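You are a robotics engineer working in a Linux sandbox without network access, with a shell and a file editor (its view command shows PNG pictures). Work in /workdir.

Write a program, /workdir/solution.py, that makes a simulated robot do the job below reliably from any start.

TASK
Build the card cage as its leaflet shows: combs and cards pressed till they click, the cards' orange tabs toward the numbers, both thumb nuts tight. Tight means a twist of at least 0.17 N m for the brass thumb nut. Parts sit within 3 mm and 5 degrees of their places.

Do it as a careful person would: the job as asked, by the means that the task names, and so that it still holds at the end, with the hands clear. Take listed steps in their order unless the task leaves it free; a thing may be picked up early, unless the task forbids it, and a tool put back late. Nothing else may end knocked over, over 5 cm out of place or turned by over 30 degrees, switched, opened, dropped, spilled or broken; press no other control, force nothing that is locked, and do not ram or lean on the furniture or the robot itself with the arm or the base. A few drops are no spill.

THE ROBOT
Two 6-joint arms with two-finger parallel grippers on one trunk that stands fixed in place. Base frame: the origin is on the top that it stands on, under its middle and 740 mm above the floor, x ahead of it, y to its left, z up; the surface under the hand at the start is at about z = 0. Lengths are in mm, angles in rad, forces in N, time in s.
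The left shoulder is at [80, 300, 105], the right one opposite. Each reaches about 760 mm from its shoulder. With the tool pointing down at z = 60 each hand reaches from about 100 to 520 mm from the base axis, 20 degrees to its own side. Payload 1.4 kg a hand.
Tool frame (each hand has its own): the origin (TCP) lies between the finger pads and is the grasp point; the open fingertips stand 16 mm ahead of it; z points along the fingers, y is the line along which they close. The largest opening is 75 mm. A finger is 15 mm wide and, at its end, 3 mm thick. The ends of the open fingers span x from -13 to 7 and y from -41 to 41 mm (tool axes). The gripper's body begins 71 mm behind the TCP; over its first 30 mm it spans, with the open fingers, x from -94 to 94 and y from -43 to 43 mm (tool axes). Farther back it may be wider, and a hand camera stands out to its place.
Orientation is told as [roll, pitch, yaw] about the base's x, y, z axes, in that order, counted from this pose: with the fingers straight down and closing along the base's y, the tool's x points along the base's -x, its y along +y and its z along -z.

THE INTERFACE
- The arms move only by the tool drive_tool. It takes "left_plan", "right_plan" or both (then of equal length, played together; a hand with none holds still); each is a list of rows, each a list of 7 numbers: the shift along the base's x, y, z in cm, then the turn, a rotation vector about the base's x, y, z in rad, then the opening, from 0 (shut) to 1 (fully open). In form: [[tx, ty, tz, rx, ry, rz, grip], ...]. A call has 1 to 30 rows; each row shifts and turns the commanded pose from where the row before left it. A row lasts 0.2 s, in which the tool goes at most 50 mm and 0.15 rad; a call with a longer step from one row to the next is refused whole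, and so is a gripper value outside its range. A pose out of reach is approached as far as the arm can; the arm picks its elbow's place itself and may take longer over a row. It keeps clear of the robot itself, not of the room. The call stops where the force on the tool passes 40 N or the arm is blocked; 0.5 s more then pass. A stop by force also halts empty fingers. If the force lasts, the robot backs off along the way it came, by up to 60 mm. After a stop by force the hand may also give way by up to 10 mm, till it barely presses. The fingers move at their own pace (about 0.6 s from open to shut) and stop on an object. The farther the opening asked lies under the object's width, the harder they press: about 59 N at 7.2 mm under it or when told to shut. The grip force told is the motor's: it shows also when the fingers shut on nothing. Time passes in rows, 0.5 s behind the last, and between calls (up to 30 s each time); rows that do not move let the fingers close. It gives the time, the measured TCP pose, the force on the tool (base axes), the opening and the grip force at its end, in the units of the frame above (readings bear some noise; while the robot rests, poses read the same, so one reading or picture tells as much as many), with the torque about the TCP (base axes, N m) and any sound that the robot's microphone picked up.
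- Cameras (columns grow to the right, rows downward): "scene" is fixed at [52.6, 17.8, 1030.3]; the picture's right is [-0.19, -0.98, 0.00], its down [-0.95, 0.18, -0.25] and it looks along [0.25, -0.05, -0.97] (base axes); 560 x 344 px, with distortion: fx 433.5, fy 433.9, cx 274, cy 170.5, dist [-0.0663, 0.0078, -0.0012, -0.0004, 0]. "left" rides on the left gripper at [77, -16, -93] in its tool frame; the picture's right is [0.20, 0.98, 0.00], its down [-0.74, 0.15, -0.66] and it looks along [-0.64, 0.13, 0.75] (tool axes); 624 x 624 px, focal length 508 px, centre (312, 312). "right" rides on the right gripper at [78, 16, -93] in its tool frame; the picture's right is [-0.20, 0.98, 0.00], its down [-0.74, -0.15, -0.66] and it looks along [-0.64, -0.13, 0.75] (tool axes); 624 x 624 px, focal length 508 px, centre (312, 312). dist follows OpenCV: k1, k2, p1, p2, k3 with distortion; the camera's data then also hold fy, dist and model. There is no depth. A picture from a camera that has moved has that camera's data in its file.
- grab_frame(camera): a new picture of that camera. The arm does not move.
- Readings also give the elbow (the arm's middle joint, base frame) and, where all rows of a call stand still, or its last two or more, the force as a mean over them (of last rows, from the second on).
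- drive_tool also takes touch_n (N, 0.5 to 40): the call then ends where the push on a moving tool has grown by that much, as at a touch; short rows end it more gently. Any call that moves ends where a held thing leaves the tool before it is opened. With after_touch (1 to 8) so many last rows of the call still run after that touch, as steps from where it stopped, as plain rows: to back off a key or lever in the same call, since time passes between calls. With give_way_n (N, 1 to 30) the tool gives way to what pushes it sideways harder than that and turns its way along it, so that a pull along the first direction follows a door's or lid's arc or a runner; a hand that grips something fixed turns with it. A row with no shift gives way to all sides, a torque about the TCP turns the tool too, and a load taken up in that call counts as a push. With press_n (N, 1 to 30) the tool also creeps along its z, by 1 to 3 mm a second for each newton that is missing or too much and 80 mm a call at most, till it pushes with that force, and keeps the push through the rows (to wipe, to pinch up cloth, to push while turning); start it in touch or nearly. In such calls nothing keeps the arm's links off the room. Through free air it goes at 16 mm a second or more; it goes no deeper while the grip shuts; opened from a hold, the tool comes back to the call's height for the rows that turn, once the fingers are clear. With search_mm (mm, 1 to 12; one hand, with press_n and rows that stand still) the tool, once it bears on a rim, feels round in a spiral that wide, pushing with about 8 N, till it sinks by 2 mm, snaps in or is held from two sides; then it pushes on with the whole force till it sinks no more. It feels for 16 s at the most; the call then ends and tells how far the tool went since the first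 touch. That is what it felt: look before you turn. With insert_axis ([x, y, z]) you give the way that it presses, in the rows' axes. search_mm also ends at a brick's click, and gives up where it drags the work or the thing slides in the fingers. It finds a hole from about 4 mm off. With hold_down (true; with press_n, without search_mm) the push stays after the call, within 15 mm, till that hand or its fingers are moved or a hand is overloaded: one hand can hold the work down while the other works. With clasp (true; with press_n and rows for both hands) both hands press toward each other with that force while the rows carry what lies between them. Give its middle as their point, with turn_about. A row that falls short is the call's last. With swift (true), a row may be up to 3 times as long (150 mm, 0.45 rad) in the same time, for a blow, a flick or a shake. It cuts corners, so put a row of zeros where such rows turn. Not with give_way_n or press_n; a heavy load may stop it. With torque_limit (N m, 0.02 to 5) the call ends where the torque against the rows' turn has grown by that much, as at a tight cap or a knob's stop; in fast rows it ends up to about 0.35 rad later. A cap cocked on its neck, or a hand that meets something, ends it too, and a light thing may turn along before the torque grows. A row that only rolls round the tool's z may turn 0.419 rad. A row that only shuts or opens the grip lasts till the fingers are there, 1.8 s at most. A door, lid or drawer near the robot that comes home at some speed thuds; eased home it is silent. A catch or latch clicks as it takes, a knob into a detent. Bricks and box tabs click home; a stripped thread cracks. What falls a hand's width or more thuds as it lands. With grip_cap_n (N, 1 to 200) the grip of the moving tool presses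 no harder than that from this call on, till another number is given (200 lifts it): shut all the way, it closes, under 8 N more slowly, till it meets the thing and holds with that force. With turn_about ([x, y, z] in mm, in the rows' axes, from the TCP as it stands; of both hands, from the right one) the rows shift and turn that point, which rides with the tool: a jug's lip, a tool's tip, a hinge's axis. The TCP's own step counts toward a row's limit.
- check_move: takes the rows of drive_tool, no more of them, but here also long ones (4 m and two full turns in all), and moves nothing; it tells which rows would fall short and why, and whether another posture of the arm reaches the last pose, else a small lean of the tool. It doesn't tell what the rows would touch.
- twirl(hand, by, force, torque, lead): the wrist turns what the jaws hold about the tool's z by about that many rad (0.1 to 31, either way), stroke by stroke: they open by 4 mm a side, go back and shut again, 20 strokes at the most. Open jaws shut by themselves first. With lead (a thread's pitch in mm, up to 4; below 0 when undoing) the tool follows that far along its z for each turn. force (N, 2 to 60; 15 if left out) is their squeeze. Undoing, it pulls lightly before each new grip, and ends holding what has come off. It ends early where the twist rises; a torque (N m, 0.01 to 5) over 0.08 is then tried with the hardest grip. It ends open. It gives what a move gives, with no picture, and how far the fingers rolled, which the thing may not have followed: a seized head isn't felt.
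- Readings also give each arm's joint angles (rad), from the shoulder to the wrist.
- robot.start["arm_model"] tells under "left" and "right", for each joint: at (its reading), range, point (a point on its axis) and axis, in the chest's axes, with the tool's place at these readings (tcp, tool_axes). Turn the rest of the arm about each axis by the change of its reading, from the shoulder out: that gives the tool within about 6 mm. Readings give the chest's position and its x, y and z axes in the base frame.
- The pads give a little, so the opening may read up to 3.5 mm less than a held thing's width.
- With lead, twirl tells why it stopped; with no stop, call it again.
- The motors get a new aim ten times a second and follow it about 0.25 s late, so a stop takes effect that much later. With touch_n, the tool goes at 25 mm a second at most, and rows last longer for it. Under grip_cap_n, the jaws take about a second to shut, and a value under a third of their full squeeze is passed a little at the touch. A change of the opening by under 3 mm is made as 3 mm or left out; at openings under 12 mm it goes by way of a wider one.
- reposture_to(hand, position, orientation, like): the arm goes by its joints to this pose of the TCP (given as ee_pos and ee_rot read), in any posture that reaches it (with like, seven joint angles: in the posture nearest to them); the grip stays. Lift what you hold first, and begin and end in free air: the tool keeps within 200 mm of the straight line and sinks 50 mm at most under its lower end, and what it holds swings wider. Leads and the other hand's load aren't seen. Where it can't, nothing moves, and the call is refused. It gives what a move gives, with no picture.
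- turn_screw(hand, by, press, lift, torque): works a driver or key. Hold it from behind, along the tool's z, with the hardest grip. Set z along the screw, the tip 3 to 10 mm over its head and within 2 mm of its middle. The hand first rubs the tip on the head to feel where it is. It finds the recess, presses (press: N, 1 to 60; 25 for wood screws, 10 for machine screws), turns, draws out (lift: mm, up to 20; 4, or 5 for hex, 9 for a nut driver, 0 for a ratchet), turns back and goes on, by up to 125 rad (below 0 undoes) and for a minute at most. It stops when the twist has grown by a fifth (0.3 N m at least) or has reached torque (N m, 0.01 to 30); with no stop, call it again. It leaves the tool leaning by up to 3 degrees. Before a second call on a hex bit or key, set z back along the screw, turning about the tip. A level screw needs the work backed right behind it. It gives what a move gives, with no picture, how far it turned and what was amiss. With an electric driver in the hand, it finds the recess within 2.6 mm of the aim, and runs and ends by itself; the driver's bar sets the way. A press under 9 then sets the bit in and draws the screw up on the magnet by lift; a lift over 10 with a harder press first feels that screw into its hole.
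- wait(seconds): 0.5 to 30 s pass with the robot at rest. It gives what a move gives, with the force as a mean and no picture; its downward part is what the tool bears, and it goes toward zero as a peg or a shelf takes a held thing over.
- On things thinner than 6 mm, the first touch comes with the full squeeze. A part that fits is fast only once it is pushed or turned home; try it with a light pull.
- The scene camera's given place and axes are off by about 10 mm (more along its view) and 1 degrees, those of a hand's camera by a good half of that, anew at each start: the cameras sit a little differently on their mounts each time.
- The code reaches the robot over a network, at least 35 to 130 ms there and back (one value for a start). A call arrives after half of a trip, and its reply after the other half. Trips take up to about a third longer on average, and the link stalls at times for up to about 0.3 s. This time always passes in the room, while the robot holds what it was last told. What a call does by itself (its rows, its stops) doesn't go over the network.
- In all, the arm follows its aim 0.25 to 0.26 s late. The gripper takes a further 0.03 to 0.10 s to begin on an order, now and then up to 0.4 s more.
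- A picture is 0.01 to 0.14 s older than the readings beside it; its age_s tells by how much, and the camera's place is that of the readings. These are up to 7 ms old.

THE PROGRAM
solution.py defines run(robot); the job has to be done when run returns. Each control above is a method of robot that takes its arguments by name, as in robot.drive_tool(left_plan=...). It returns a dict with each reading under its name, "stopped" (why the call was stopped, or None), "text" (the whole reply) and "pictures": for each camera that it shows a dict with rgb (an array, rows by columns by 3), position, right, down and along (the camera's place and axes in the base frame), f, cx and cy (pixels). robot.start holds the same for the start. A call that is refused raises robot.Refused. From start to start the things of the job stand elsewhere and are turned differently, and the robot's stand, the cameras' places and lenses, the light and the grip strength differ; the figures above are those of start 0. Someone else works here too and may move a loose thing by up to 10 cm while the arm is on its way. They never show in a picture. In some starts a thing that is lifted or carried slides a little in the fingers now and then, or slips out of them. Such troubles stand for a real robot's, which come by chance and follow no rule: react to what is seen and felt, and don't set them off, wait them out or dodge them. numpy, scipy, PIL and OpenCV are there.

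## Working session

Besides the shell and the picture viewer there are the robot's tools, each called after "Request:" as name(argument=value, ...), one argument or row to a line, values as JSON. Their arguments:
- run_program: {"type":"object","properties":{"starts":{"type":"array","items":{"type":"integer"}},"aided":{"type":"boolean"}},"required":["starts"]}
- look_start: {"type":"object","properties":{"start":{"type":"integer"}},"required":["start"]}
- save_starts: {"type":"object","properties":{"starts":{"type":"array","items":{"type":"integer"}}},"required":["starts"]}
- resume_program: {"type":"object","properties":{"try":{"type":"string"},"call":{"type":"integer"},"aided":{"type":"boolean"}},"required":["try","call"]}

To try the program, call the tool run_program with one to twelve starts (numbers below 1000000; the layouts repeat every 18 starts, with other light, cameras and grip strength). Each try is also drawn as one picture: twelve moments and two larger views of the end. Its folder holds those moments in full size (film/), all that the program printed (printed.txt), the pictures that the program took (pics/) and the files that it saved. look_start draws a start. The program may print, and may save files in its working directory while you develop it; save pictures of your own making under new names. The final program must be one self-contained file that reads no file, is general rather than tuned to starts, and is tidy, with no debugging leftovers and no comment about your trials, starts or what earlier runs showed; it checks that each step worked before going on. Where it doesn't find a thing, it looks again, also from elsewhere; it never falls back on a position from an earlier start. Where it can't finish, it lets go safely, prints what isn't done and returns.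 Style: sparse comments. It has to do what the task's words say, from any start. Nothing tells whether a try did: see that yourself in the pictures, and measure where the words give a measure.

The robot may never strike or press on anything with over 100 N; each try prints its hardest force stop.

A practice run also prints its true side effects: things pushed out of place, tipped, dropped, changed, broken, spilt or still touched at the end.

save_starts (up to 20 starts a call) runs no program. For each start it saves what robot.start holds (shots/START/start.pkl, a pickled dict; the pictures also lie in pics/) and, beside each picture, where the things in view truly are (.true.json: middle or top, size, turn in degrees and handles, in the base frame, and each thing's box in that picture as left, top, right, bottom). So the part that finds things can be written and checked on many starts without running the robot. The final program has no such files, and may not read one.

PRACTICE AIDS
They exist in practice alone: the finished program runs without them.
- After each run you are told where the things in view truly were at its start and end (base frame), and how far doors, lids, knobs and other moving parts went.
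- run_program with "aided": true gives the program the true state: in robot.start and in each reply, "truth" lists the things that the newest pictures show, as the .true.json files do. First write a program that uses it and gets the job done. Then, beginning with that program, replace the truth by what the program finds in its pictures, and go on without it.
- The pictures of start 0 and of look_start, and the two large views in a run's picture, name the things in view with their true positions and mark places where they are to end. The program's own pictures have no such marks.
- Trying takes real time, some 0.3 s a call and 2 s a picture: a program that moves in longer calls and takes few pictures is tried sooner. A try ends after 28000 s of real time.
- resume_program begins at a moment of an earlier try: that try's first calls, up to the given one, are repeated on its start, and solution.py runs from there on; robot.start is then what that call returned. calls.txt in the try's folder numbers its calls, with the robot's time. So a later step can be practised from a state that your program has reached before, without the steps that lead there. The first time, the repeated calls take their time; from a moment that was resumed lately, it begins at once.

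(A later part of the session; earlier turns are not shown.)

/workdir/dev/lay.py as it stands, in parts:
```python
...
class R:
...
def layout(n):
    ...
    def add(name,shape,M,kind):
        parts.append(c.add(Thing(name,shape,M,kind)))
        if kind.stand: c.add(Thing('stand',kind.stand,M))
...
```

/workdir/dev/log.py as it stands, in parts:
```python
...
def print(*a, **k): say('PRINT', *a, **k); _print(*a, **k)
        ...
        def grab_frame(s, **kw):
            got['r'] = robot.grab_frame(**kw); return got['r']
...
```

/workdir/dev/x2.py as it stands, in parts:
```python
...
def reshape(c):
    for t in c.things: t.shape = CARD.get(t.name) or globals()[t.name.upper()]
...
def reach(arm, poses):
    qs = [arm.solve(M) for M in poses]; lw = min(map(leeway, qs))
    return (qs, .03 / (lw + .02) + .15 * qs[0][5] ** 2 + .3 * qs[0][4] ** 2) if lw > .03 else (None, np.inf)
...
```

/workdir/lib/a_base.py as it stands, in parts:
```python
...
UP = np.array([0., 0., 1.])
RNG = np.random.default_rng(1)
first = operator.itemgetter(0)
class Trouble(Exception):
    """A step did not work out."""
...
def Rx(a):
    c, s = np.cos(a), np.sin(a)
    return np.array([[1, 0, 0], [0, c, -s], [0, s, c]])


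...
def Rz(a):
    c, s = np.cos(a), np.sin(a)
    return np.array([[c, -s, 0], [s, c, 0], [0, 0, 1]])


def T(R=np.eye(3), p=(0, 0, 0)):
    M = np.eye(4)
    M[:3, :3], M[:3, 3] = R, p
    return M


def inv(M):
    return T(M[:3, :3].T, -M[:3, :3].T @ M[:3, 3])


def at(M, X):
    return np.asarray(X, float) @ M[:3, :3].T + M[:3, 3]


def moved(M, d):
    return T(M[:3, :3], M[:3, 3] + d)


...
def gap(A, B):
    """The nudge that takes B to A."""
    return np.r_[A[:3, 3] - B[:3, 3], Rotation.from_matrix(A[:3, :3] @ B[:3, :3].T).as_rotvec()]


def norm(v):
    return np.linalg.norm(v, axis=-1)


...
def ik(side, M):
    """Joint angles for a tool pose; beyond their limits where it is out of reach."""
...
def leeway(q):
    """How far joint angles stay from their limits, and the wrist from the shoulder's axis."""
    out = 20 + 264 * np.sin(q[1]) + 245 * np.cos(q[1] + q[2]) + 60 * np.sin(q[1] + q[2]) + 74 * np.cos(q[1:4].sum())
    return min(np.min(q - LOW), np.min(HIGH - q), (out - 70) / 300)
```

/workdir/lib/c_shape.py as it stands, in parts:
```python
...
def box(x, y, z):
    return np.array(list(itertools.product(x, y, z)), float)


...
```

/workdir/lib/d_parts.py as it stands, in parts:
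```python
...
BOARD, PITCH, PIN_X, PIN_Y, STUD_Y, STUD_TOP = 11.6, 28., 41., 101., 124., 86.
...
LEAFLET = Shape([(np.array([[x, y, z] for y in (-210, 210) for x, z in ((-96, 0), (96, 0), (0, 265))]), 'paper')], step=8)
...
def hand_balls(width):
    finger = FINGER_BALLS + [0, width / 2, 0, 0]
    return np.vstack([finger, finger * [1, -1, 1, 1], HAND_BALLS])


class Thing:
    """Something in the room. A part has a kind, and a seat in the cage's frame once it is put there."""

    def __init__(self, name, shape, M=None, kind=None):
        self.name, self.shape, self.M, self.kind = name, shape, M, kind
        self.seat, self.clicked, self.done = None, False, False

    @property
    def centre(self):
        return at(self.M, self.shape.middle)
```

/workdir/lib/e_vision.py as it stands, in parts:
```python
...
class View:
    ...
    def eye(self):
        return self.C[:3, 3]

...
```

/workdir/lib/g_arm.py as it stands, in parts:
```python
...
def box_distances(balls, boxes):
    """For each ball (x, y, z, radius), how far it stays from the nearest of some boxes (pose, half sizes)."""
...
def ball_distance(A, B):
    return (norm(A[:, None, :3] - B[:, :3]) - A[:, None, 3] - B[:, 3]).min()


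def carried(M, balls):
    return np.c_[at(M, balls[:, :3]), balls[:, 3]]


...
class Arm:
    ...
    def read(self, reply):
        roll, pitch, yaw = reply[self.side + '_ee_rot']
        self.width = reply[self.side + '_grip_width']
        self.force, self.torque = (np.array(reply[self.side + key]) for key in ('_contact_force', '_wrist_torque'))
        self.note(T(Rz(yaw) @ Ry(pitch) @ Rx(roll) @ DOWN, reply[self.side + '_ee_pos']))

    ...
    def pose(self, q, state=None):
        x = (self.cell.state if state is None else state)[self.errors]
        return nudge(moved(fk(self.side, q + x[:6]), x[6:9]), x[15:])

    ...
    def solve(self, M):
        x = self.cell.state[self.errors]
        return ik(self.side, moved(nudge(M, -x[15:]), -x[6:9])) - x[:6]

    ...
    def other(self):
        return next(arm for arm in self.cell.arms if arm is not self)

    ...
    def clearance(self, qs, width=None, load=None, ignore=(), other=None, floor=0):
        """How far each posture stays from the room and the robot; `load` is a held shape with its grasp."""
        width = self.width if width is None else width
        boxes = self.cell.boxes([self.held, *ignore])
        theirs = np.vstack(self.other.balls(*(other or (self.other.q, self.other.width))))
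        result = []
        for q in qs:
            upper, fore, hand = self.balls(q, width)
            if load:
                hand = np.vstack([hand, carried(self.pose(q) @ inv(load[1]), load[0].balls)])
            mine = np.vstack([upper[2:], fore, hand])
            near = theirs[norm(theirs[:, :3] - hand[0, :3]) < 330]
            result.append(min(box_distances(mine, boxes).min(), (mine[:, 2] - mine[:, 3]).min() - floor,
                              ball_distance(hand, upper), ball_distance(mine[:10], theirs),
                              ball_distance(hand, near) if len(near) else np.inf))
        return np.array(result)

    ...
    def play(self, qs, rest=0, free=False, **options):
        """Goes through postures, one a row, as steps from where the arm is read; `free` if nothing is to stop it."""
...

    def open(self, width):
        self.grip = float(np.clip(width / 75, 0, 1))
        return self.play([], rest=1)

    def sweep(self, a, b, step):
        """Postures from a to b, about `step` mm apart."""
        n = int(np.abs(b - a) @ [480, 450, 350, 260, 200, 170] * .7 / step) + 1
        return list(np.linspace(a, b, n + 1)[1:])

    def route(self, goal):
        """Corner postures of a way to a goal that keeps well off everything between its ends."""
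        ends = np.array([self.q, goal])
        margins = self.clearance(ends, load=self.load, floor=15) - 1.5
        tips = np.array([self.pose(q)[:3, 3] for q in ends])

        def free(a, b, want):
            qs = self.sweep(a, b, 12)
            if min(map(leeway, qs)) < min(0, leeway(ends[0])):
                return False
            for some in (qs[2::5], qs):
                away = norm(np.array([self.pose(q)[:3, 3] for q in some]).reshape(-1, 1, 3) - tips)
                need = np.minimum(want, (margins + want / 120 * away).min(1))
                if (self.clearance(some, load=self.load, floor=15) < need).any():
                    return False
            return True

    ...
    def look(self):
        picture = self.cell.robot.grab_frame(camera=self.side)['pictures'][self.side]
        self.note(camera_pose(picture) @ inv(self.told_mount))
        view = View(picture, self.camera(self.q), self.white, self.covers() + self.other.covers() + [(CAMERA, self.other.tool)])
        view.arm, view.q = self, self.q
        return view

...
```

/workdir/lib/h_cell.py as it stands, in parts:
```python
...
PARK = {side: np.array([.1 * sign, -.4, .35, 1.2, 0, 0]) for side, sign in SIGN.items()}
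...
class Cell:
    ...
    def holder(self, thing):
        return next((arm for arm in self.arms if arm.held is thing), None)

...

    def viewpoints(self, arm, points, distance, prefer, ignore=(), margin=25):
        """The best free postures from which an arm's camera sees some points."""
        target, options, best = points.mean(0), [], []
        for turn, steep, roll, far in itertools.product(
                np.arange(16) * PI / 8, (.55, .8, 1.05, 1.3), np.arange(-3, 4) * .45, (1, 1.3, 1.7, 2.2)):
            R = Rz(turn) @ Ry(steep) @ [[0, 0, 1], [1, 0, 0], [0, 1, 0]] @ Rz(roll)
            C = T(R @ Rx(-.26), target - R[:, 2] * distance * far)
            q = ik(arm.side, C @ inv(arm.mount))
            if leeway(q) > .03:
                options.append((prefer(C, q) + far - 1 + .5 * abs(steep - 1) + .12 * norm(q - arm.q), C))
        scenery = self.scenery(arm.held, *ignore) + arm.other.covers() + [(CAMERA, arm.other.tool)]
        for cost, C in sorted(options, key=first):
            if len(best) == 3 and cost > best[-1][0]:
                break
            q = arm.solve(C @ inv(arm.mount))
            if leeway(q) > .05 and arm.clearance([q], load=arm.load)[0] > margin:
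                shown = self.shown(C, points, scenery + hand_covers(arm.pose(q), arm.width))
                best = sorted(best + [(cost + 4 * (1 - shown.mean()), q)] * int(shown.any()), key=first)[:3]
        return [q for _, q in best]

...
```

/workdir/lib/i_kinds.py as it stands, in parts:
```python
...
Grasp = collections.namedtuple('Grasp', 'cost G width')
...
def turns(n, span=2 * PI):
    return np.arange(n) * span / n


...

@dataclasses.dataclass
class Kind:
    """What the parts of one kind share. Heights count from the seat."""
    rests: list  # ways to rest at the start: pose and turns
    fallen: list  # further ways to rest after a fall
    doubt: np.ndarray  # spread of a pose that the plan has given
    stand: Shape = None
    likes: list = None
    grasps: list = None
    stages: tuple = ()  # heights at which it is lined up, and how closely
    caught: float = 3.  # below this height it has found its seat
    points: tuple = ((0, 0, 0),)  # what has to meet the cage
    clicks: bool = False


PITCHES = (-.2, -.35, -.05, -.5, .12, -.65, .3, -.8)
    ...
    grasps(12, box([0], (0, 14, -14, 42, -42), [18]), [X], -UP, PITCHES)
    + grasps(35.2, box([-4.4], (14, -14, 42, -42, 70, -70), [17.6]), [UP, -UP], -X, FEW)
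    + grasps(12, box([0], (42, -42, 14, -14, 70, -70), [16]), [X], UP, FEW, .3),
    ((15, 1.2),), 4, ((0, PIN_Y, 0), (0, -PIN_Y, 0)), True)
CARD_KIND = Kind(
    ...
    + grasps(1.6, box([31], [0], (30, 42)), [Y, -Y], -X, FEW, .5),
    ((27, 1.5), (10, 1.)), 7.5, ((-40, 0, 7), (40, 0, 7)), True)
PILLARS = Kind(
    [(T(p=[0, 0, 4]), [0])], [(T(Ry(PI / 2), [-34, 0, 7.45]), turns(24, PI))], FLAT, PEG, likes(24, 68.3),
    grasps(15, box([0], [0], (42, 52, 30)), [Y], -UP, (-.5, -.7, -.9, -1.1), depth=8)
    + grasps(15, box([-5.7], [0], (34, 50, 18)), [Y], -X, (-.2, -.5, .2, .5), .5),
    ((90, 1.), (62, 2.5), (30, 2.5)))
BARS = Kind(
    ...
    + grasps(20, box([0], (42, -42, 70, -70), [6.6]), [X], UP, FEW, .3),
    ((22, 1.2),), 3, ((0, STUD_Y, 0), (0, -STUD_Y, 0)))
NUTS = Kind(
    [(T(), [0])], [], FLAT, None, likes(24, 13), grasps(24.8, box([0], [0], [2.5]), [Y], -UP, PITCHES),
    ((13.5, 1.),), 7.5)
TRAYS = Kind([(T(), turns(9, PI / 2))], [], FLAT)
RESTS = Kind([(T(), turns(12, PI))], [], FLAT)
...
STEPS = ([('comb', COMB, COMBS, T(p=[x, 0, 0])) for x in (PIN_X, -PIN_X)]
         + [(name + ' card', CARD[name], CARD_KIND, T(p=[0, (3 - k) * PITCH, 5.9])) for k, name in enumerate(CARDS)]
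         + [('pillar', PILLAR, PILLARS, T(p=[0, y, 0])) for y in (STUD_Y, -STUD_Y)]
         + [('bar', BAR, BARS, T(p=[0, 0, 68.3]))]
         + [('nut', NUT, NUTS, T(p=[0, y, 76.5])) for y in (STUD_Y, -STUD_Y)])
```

```bash
cd /workdir && python3 - <<'EOF'
import re
def sub(f, a, b):
    s = open(f).read(); assert s.count(a) == 1, (f, a, s.count(a)); open(f, 'w').write(s.replace(a, b))
g = 'lib/g_arm.py'
sub(g, '''        """How far each posture stays from the room and the robot; `load` is a held shape with its grasp."""''',
 '''        """How far each posture stays from all things, and from a floor; `load` is a held shape with its grasp."""''')
sub(g, '''            result.append(min(box_distances(mine, boxes).min(), (mine[:, 2] - mine[:, 3]).min() - floor,
                              ball_distance(hand, upper), ball_distance(mine[:10], theirs),
                              ball_distance(hand, near) if len(near) else np.inf))
        return np.array(result)''', '''            room = min(box_distances(mine, boxes).min(), ball_distance(hand, upper), ball_distance(mine[:10], theirs),
                       ball_distance(hand, near) if len(near) else np.inf)
            result.append((room, (mine[:, 2] - mine[:, 3]).min() - floor))
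        return np.array(result).reshape(-1, 2)''')
sub(g, '''        margins = self.clearance(ends, load=self.load, floor=15) - 1.5''', '''        margins = self.clearance(ends, load=self.load, floor=55) - 1.5''')
sub(g, '''                away = norm(np.array([self.pose(q)[:3, 3] for q in some]).reshape(-1, 1, 3) - tips)
                need = np.minimum(want, (margins + want / 120 * away).min(1))
                if (self.clearance(some, load=self.load, floor=15) < need).any():''', '''                away = norm(np.array([self.pose(q)[:3, 3] for q in some]).reshape(-1, 1, 3) - tips)
                need = np.minimum(want, (margins + want * away[..., None] / (120, 70)).min(1))
                if (self.clearance(some, load=self.load, floor=55) < need).any():''')
sub(g, '''    def open(self, width):
        self.grip = float(np.clip(width / 75, 0, 1))
        return self.play([], rest=1)
''', '''    def open(self, width):
        self.grip = float(np.clip(width / 75, 0, 1))
        self.play([], rest=1)

    def shut(self, force=200):
        self.grip = 0.
        self.play([], rest=1, grip_cap_n=force)
''')
sub(g, '''        picture = self.cell.robot.grab_frame(camera=self.side)['pictures'][self.side]
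''', '''        reply = self.cell.robot.grab_frame(camera=self.side)
        picture = reply['pictures'][self.side]
        self.cell.clicks += 'snap' in str(reply.get('heard'))
''')
h = 'lib/h_cell.py'
sub(h, '''    def viewpoints(self, arm, points, distance, prefer, ignore=(), margin=25):
        """The best free postures from which an arm's camera sees some points."""
        target, options, best = points.mean(0), [], []''', '''    def viewpoints(self, arm, points, distance, prefer, ignore=(), passing=()):
        """The best free postures from which an arm's camera sees some points, clear of postures of the other arm."""
        target, options, best = points.mean(0), [], []
        others = [(q, arm.other.width) for q in (arm.other.q, *passing)]''')
sub(h, '''            if leeway(q) > .05 and arm.clearance([q], load=arm.load)[0] > margin:''',
 '''            if leeway(q) > .05 and all(arm.clearance([q], load=arm.load, other=at).min() > 28 for at in others):'''.replace('other=at','other=other').replace('for at in','for other in'))
sub('lib/d_parts.py', '''    """Something in the room. A part has a kind, and a seat in the cage's frame once it is put there."""''', '''    """Something in the room. What has to be looked for has a kind."""''')
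sub('lib/d_parts.py', '''        self.seat, self.clicked, self.done = None, False, False''', '''        self.home, self.fresh, self.hemmed, self.clicked, self.done = None, False, None, False, False''')
k = 'lib/i_kinds.py'
sub(k, '''    caught: float = 3.  # below this height it has found its seat
''', '''    caught: float = 0.  # below this height it is on its way into the seat
    seated: float = 1.8  # below this height it has arrived
''')
sub(k, "box([-4.4], (14, -14, 42, -42, 70, -70), [17.6])", "box([-4.4], (14, -14, 42, -42, 70, -70, 91, -91), [17.6])")
sub(k, "((15, 1.2),), 4, (", "((15, 1.2),), 7, 1.8, (")
sub(k, "((27, 1.5), (10, 1.)), 7.5, (", "((27, 1.5), (10, 1.)), 7.5, 1.8, (")
sub(k, "((90, 1.), (62, 2.5), (30, 2.5)))", "((90, 1.),), 79)")
sub(k, "((22, 1.2),), 3, (", "((22, 1.2),), 12, 2.2, (")
sub(k, "[Y], -UP, PITCHES),\n    ((13.5, 1.),), 7.5)", "[Y], -UP, (*PITCHES, .45, .6)),\n    ((13.5, 1.),), 7.5, 7.5)")
EOF
cat > lib/k_plan.py <<'EOF'
# ---------------------------------------------------------------- planning holds

# An arm with its tool's pose G in a part's frame. The fingers open by `spare` beyond the part's width, and come
# in at G @ askew where they cannot come in squarely.
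Hold = collections.namedtuple('Hold', 'cost arm G width spare askew', defaults=[np.eye(4)])
Way = collections.namedtuple('Way', 'cost first meeting last')
APPROACH, LIFT, HAND_OVER = 45, 40, 3.
SKEWS = [(.3 + 3 * abs(lean) + .2 * short, T(p=[0, 0, 16 - short]) @ T(Rx(lean)) @ T(p=[0, 0, -16]))
         for lean in (0, .12, -.12, .24, -.24) for short in (0, 2, 4) if lean or short]


def back(tool, by):
    return moved(tool, -by * tool[:3, 2])


def ease(arm, poses, least=.03):
    """The cost and the postures of some tool poses; None if one is out of reach."""
    qs = []
    for M in poses:
        qs.append(arm.solve(M))
        if leeway(qs[-1]) < least:
            return None
    return .03 / (min(map(leeway, qs)) + .02) + .1 * qs[0][5] ** 2 + .3 * qs[0][4] ** 2, qs


def tightness(room):
    return 4 / max(room, .1) ** 1.2


def room_for(arm, part, qs, width):
    return arm.clearance(qs, width, ignore=[part], other=(PARK[arm.other.side], 75))[:, 0].min()


def best_hold(arm, part, M, grasp, rise, spares, askew=np.eye(4)):
    """The best way for an arm to hold a part at M by a grasp, under any of the part's likenesses; or None."""
    options, best = [], None
    for like in part.kind.likes:
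        tool = M @ like @ grasp.G @ askew
        if tool[2, 2] < -.3 and (way := ease(arm, [tool, moved(tool, rise * UP), back(tool, APPROACH)])):
            options.append((*way, like @ grasp.G))
    for cost, qs, G in sorted(options, key=first):
        for spare in spares:
            if best and best.cost <= cost + tightness(spare / 2 + 1):
                break
            balls = carried(M @ G @ askew, hand_balls(grasp.width + spare))
            if (balls[:, 2] - balls[:, 3]).min() > .2 and room_for(arm, part, qs[:1], grasp.width + spare) > 1:
                room = room_for(arm, part, [*qs, (qs[0] + qs[2]) / 2], grasp.width + spare)
                total = cost + tightness(min(room, spare / 2 + 1))
                if room > 1 and (not best or total < best.cost):
                    best = Hold(total, arm, G, grasp.width, spare, askew)
    return best and best._replace(cost=best.cost + grasp.cost)


def stand_of(cell, part):
    return next((thing for thing in cell.things if thing.name == 'stand' and norm(gap(thing.M, part.M)[:3]) < 10), None)


def rise(cell, part):
    """How far a part has to be lifted to be free."""
    x, y, z = np.abs(at(inv(cell.cage.M), part.M[:3, 3]))
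    pinned = part.kind is PILLARS and x < 5 and abs(y - STUD_Y) < 5
    return max(LIFT, (STUD_TOP + 12 - z) * pinned)


def ways_to_take(cell, part):
    """Holds by which a part can be picked up, the best first."""
    def holds(extra, askew):
        found = (best_hold(arm, part, part.M, grasp, rise(cell, part), (24, 14, 8), askew)
                 for arm in cell.arms for grasp in part.kind.grasps)
        return [hold._replace(cost=hold.cost + extra) for hold in found if hold]

    ways = holds(0, np.eye(4))
    for extra, askew in sorted(SKEWS, key=first):
        if min(map(first, ways), default=np.inf) > extra + .9 and not stand_of(cell, part):
            ways += holds(extra, askew)
    return sorted(ways, key=first)


@functools.cache
def meeting_poses(side):
    places = RNG.uniform((170, -150, 150), (340, 150, 320), (8000, 3))
    return [M for M in map(T, Rotation.random(8000, RNG).as_matrix(), places) if leeway(ik(side, M)) > .12]


def meeting(part, giver, taker):
    """A posture of the giver in which the other arm can take a part over, and that arm's hold; or None."""
    def hand(hold, G, away):
        return carried(back(G, away), hand_balls(hold.width + 20))

    def apart(G, stages):
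        return min(ball_distance(hand(giver, giver.G, a), hand(taker, G, b)) for a, b in stages)

    options = [(apart(G, [(0, 0)]), G) for G in (like @ taker.G for like in part.kind.likes)]
    for room, G in sorted(options, key=first, reverse=True)[:2]:
        if room < 7 or apart(G, [(0, 20), (0, APPROACH), (20, 0), (APPROACH, 0)]) < 7:
            continue
        step = inv(giver.G) @ G
        ranked = [(min(leeway(ik(giver.arm.side, M)), leeway(ik(taker.arm.side, M @ step))), M)
                  for M in meeting_poses(giver.arm.side)]
        for _, M in sorted(ranked, key=first, reverse=True)[:15]:
            mine, theirs = (ease(hold.arm, [N, back(N, APPROACH)], .1) for hold, N in ((giver, M), (taker, M @ step)))
            if not mine or not theirs:
                continue
            a, b = mine[1][0], theirs[1][0]
            alone = giver.arm.clearance(mine[1], giver.width, (part.shape, giver.G), [part], (PARK[taker.arm.side], 75))
            rooms = [taker.arm.clearance(theirs[1], taker.width + 20, None, [part], (a, giver.width), 60).min(),
                     giver.arm.clearance(mine[1], giver.width + 20, None, [part], (b, taker.width), 60).min()]
            if alone.min() > 20 and min(rooms) > 6:
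                return a, taker._replace(G=G, spare=20)
    return None


def first_holds(cell, part):
    arm = cell.holder(part)
    return [arm.hold._replace(cost=0, G=arm.G)] if arm else ways_to_take(cell, part)


def plan(cell, part, goal):
    """The cheapest way of a part to a pose, with at most two hand-overs; or None."""
    def ending(arm, grasp):
        return best_hold(arm, part, goal, grasp, part.kind.stages[0][0] + 10, (12, 7))

    def met(a, b):
        key = a.arm, id(a.G), id(b.G)
        if key not in known:
            known[key] = meeting(part, a, b)
        return known[key]

    starts, known = first_holds(cell, part), {}
    ways = [(a.cost + b.cost, [a, b]) for a in starts if (b := ending(a.arm, Grasp(0, a.G, a.width)))]
    if starts and part.kind is not NUTS and min(map(first, ways), default=np.inf) > HAND_OVER + starts[0].cost:
        ends = sorted(filter(None, (ending(arm, grasp) for arm in cell.arms for grasp in part.kind.grasps)), key=first)
        ways += [(a.cost + HAND_OVER + b.cost, [a, b, b]) for a in starts for b in ends if a.arm is not b.arm]
        for arm in cell.arms:
            ways += [(a.cost + 2 * HAND_OVER + grasp.cost + b.cost, [a, Hold(0, arm.other, *grasp[1:], 20), b, b])
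                     for a in [a for a in starts if a.arm is arm][:12] for grasp in part.kind.grasps
                     for b in [b for b in ends if b.arm is arm][:12]]
    for cost, holds in sorted(ways, key=first):
        if all(met(a, b) for a, b in zip(holds[:-2], holds[1:])):
            return Way(cost, holds[0], met(*holds[:2]) if len(holds) > 2 else None, holds[-1])
    return None


def free_places(cell, part):
    """Poses for a part on the bare table, the roomiest and handiest first."""
    boxes, rests = cell.boxes([part]), [rest for rest, _ in part.kind.rests + part.kind.fallen]
    poses = [T(Rz(turn), spot) @ rest for spot in box(np.arange(160, 350, 20), np.arange(-300, 200, 20), [0])
             for rest in rests for turn in ([0] if part.kind is NUTS else turns(4))]
    rooms = [box_distances(carried(M, part.shape.balls[::3]), boxes).min() for M in poses]
    ranked = [(.1 * norm(M[:2, 3] - (270, -100)) - min(room, 45), M) for M, room in zip(poses, rooms) if room > 12]
    return [M for _, M in sorted(ranked, key=first)[:60]]


def hemmed_in(cell, part):
    """Whether a part would be hard to pick up beside the built cage."""
    things = cell.things
    cell.things = [thing for thing in things if thing.kind in (None, TRAYS, RESTS, NUTS)]
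    cell.things += [Thing(name, shape, cell.cage.M @ seat) for name, shape, kind, seat in STEPS if kind is not NUTS]
    cost = min(map(first, ways_to_take(cell, part)), default=np.inf)
    cell.things = things
    return cost


def turning_holds(cell, nut):
    """The holds, all round a nut on its stud, through which one arm can best turn it clockwise."""
    options = []
    for arm, grasp in itertools.product(cell.arms, NUTS.grasps):
        holds = []
        for turn in -turns(48):
            G = T(Rz(turn)) @ grasp.G
            way = ease(arm, [nut.M @ G, moved(nut.M @ G, 8 * UP), back(nut.M @ G, 25)], .07)
            free = way and room_for(arm, nut, way[1][:1], grasp.width + 12) > 2
            holds.append(Hold(way[0] + grasp.cost, arm, G, grasp.width, 12) if free else None)
        for k, n in itertools.product(range(48), (4, 6, 8, 11, 14, 17)):
            run = (holds + holds)[k:k + n]
            if all(run) and ease(arm, [back(nut.M @ run[0].G, APPROACH)]):
                options.append((np.mean([hold.cost for hold in run]) + 10 / n, run))
    if not options:
        raise Trouble('no arm can turn it')
    return min(options, key=first)[1]


EOF
sed -i 's/@dataclasses.dataclass$/@dataclasses.dataclass(eq=False)/' lib/i_kinds.py
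cat > dev/p2.py <<'EOF'
exec(open('/workdir/dev/lay.py').read())
def desc(h): return '%s %.1f G%s z%s sp%d%s'%(h.arm.side[0],h.cost,h.G[:3,3].round().astype(int),h.G[:3,2].round(1),h.spare,' skew %.2f %.0f'%(h.askew[2,1],16-at(h.askew,[0,0,16])[2]) if h.askew[2,3] else '')
for n in map(int,sys.argv[1:]):
    c,parts=layout(n)
    if 'leaflet' not in [t.name for t in c.things]: c.add(Thing('leaflet',LEAFLET,T(p=c.cage.M[:3,3]+[190 if n!=16 else 260,0,-BOARD])))
    print('layout',n)
    for p in parts:
        if p.kind is NUTS:
            t0=time.time(); h=hemmed_in(c,p); w=ways_to_take(c,p)
            if h>1.2: print('   NO WAY? nut',p.M[:2,3],'later %.1f'%h,'now',w and desc(w[0]),'spot',free_places(c,p)[0][:2,3],'%.0fs'%(time.time()-t0))
    for name,shape,kind,seat in STEPS:
        t0=time.time(); opts=[]
        for p in parts:
            if p.name==name and not p.done:
                w=plan(c,p,c.cage.M@seat)
                if w: opts.append((w[0],p,w))
        if not opts: print('  ',name,'NO WAY','takes',[len(ways_to_take(c,p)) for p in parts if p.name==name and not p.done]); p=[p for p in parts if p.name==name and not p.done][0]
        else:
            _,p,w=min(opts,key=first)
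            print('  ',name,'%.1f'%w[0],len(opts),desc(w[1]),'|','OVER '+desc(w[2][1]) if w[2] else '','|',desc(w[3]),'%.0fs'%(time.time()-t0),flush=True)
        p.done=True; p.M=c.cage.M@seat
        if kind is NUTS and n in (0,1,3,8,10):
            t0=time.time(); H=turning_holds(c,p); print('   NO WAY? turning',len(H),desc(H[0]),H[0].arm.solve(p.M@H[0].G),H[0].arm.solve(p.M@H[-1].G),'%.0fs'%(time.time()-t0))
EOF
(python3 dev/p2.py 0 1 2 3 4 5 6 7 8 9 > tmp/p2a.txt & python3 dev/p2.py 10 11 12 13 14 15 16 17 > tmp/p2b.txt; wait); cat tmp/p2a.txt tmp/p2b.txt | awk '/layout/||/NO WAY/{print;next} {c=($2=="card")?$3:$2; if (c>2.05 && !(c<4.6 && $1=="comb")) print}'
```

```text
layout 0
   NO WAY? turning 14 l 0.3 G[-5 -1 20] z[ 0.3  0.  -0.9] sp12 [-0.71  0.63 -0.53  1.22  0.26 -0.81] [-0.64  0.65 -0.56  1.26 -0.28  0.9 ] 0s
   NO WAY? turning 17 r 0.2 G[-1 -3 19] z[ 0.1  0.2 -1. ] sp12 [ 0.2   0.34 -0.09  1.21  0.17 -0.97] [ 0.17  0.34 -0.1   1.23 -0.18  1.07] 0s
layout 1
   comb 4.6 1 l 0.6 G[-13  11  18] z[1.  0.2 0. ] sp14 | OVER r 0.9 G[  0 -13  34] z[-0. -0. -1.] sp20 | r 0.9 G[ 0 13 34] z[ 0.  0. -1.] sp12 1s
   bar 2.6 1 l 1.6 G[ 0 22 19] z[ 0.  -0.5 -0.9] sp14 skew 0.24 0 |  | l 1.0 G[ 0 22 19] z[ 0.  -0.5 -0.9] sp12 0s
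   NO WAY? turning 17 l 0.4 G[-5 -3 20] z[ 0.3  0.2 -0.9] sp12 [-0.63  0.55 -0.4   1.27  0.32 -1.13] [-0.54  0.52 -0.36  1.22 -0.3   1.  ] 0s
   NO WAY? turning 17 r 0.2 G[-1 -3 19] z[ 0.1  0.2 -1. ] sp12 [ 0.33  0.39 -0.16  1.23  0.17 -0.97] [ 0.3   0.39 -0.16  1.25 -0.18  1.07] 0s
layout 2
   NO WAY? nut [ 425. -387.] later 1.7 now [] spot [ 160. -240.] 4s
   nut 2.5 1 r 1.8 G[-3 -1 19] z[ 0.2  0.1 -1. ] sp8 skew 0.12 0 |  | r 0.7 G[-2 -3 19] z[ 0.1  0.2 -1. ] sp12 1s
layout 3
   NO WAY? nut [ 153. -396.] later 2.2 now [] spot [ 200. -100.] 5s
   comb 4.8 1 l 1.2 G[-13  67  18] z[1.  0.2 0. ] sp14 | OVER r 0.6 G[ 0  3 35] z[-0.  -0.2 -1. ] sp20 | r 0.6 G[ 0 -3 35] z[ 0.   0.2 -1. ] sp12 0s
   bar 2.2 1 r 1.4 G[  0 -45  19] z[ 0.   0.2 -1. ] sp24 skew -0.12 0 |  | r 0.8 G[  0 -45  19] z[ 0.   0.2 -1. ] sp12 1s
   NO WAY? turning 17 l 0.2 G[-3 -1 19] z[ 0.2  0.1 -1. ] sp12 [-0.72  0.28 -0.02  1.2   0.17 -0.98] [-0.76  0.28 -0.02  1.21 -0.18  1.07] 0s
   nut 2.7 1 r 2.2 G[ 9 -3 19] z[-0.6  0.2 -0.8] sp8 skew 0.12 0 |  | r 0.5 G[-7 -7 19] z[ 0.4  0.4 -0.8] sp12 2s
   NO WAY? turning 17 r 0.2 G[ 0 -3 19] z[ 0.   0.2 -1. ] sp12 [ 0.44  0.03  0.28  1.16  0.17 -0.99] [ 0.4   0.03  0.28  1.17 -0.17  1.05] 0s
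layout 4
layout 5
layout 6
layout 7
layout 8
   comb 7.3 1 r 0.3 G[-13 -11  18] z[ 1.  -0.2  0. ] sp24 | OVER l 0.0 G[13 39 18] z[-1.   0.2  0. ] sp20 | r 0.8 G[ 0 -3 35] z[ 0.   0.2 -1. ] sp12 1s
   NO WAY? turning 17 r 0.3 G[ 0 -3 19] z[ 0.   0.2 -1. ] sp12 [ 0.44  0.46 -0.27  1.27  0.17 -0.99] [ 0.41  0.46 -0.27  1.28 -0.18  1.06] 0s
   NO WAY? turning 17 r 0.2 G[-2 -2 19] z[ 0.1  0.1 -1. ] sp12 [-0.21  0.35 -0.11  1.22  0.17 -0.99] [-0.25  0.35 -0.12  1.23 -0.17  1.05] 0s
layout 9
   comb 4.6 1 l 0.9 G[-13 -94  18] z[1.  0.2 0. ] sp24 | OVER r 0.8 G[ 0 -3 35] z[ 0.   0.2 -1. ] sp20 | r 0.8 G[ 0 -3 35] z[ 0.   0.2 -1. ] sp12 1s
layout 10
   NO WAY? turning 17 r 0.4 G[ 1 -5 20] z[-0.   0.3 -0.9] sp12 [ 0.59  0.62 -0.5   1.3   0.31 -1.08] [ 0.68  0.61 -0.49  1.28 -0.31  1.04] 0s
   nut NO WAY takes [2]
   NO WAY? turning 17 r 0.2 G[-2 -3 19] z[ 0.1  0.2 -1. ] sp12 [ 0.06  0.31 -0.06  1.21  0.17 -0.98] [ 0.03  0.32 -0.07  1.22 -0.18  1.07] 0s
layout 11
   comb 7.4 2 r 0.5 G[-13 -17  18] z[1.  0.2 0. ] sp24 | OVER l 0.0 G[13 39 18] z[-1.   0.2  0. ] sp20 | r 0.8 G[ 0 -3 35] z[ 0.   0.2 -1. ] sp12 4s
   comb 9.9 1 r 3.0 G[-13 -83  18] z[ 0.9 -0.5  0. ] sp8 skew 0.00 4 | OVER l 0.0 G[13 39 18] z[-1.   0.2  0. ] sp20 | r 0.8 G[ 0 -3 35] z[ 0.   0.2 -1. ] sp12 3s
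layout 12
   NO WAY? nut [ 439. -209.] later 2.2 now r 2.8 G[ 0 -3 19] z[ 0.   0.2 -1. ] sp24 skew 0.00 2 spot [ 220. -260.] 4s
   nut 2.8 1 r 2.2 G[ 1 -5 20] z[-0.1  0.3 -0.9] sp24 skew 0.12 2 |  | r 0.6 G[-4 -4 20] z[ 0.2  0.2 -0.9] sp12 2s
layout 13
layout 14
   NO WAY? nut [ 503. -273.] later inf now r 0.3 G[-5  0 20] z[ 0.3  0.  -0.9] sp24 spot [180. -80.] 3s
   NO WAY? nut [ 493. -330.] later inf now r 0.9 G[-3  1 19] z[ 0.2 -0.1 -1. ] sp8 spot [180. -80.] 3s
   comb 7.2 1 r 0.3 G[-13 -17  18] z[1.  0.2 0. ] sp24 | OVER l 0.0 G[13 39 18] z[-1.   0.2  0. ] sp20 | r 0.8 G[ 0 -3 35] z[ 0.   0.2 -1. ] sp12 1s
   nut NO WAY takes [0, 0]
   nut NO WAY takes [0]
layout 15
   NO WAY? nut [ 508. -384.] later 1.2 now r 1.5 G[ 4 -7 20] z[-0.2  0.4 -0.9] sp8 spot [ 300. -140.] 1s
   comb 5.0 1 r 1.2 G[-13 -94  18] z[1.  0.2 0. ] sp14 | OVER l 0.7 G[ 0  3 35] z[ 0.  -0.2 -1. ] sp20 | l 0.7 G[ 0  3 35] z[ 0.  -0.2 -1. ] sp12 0s
layout 16
layout 17
```

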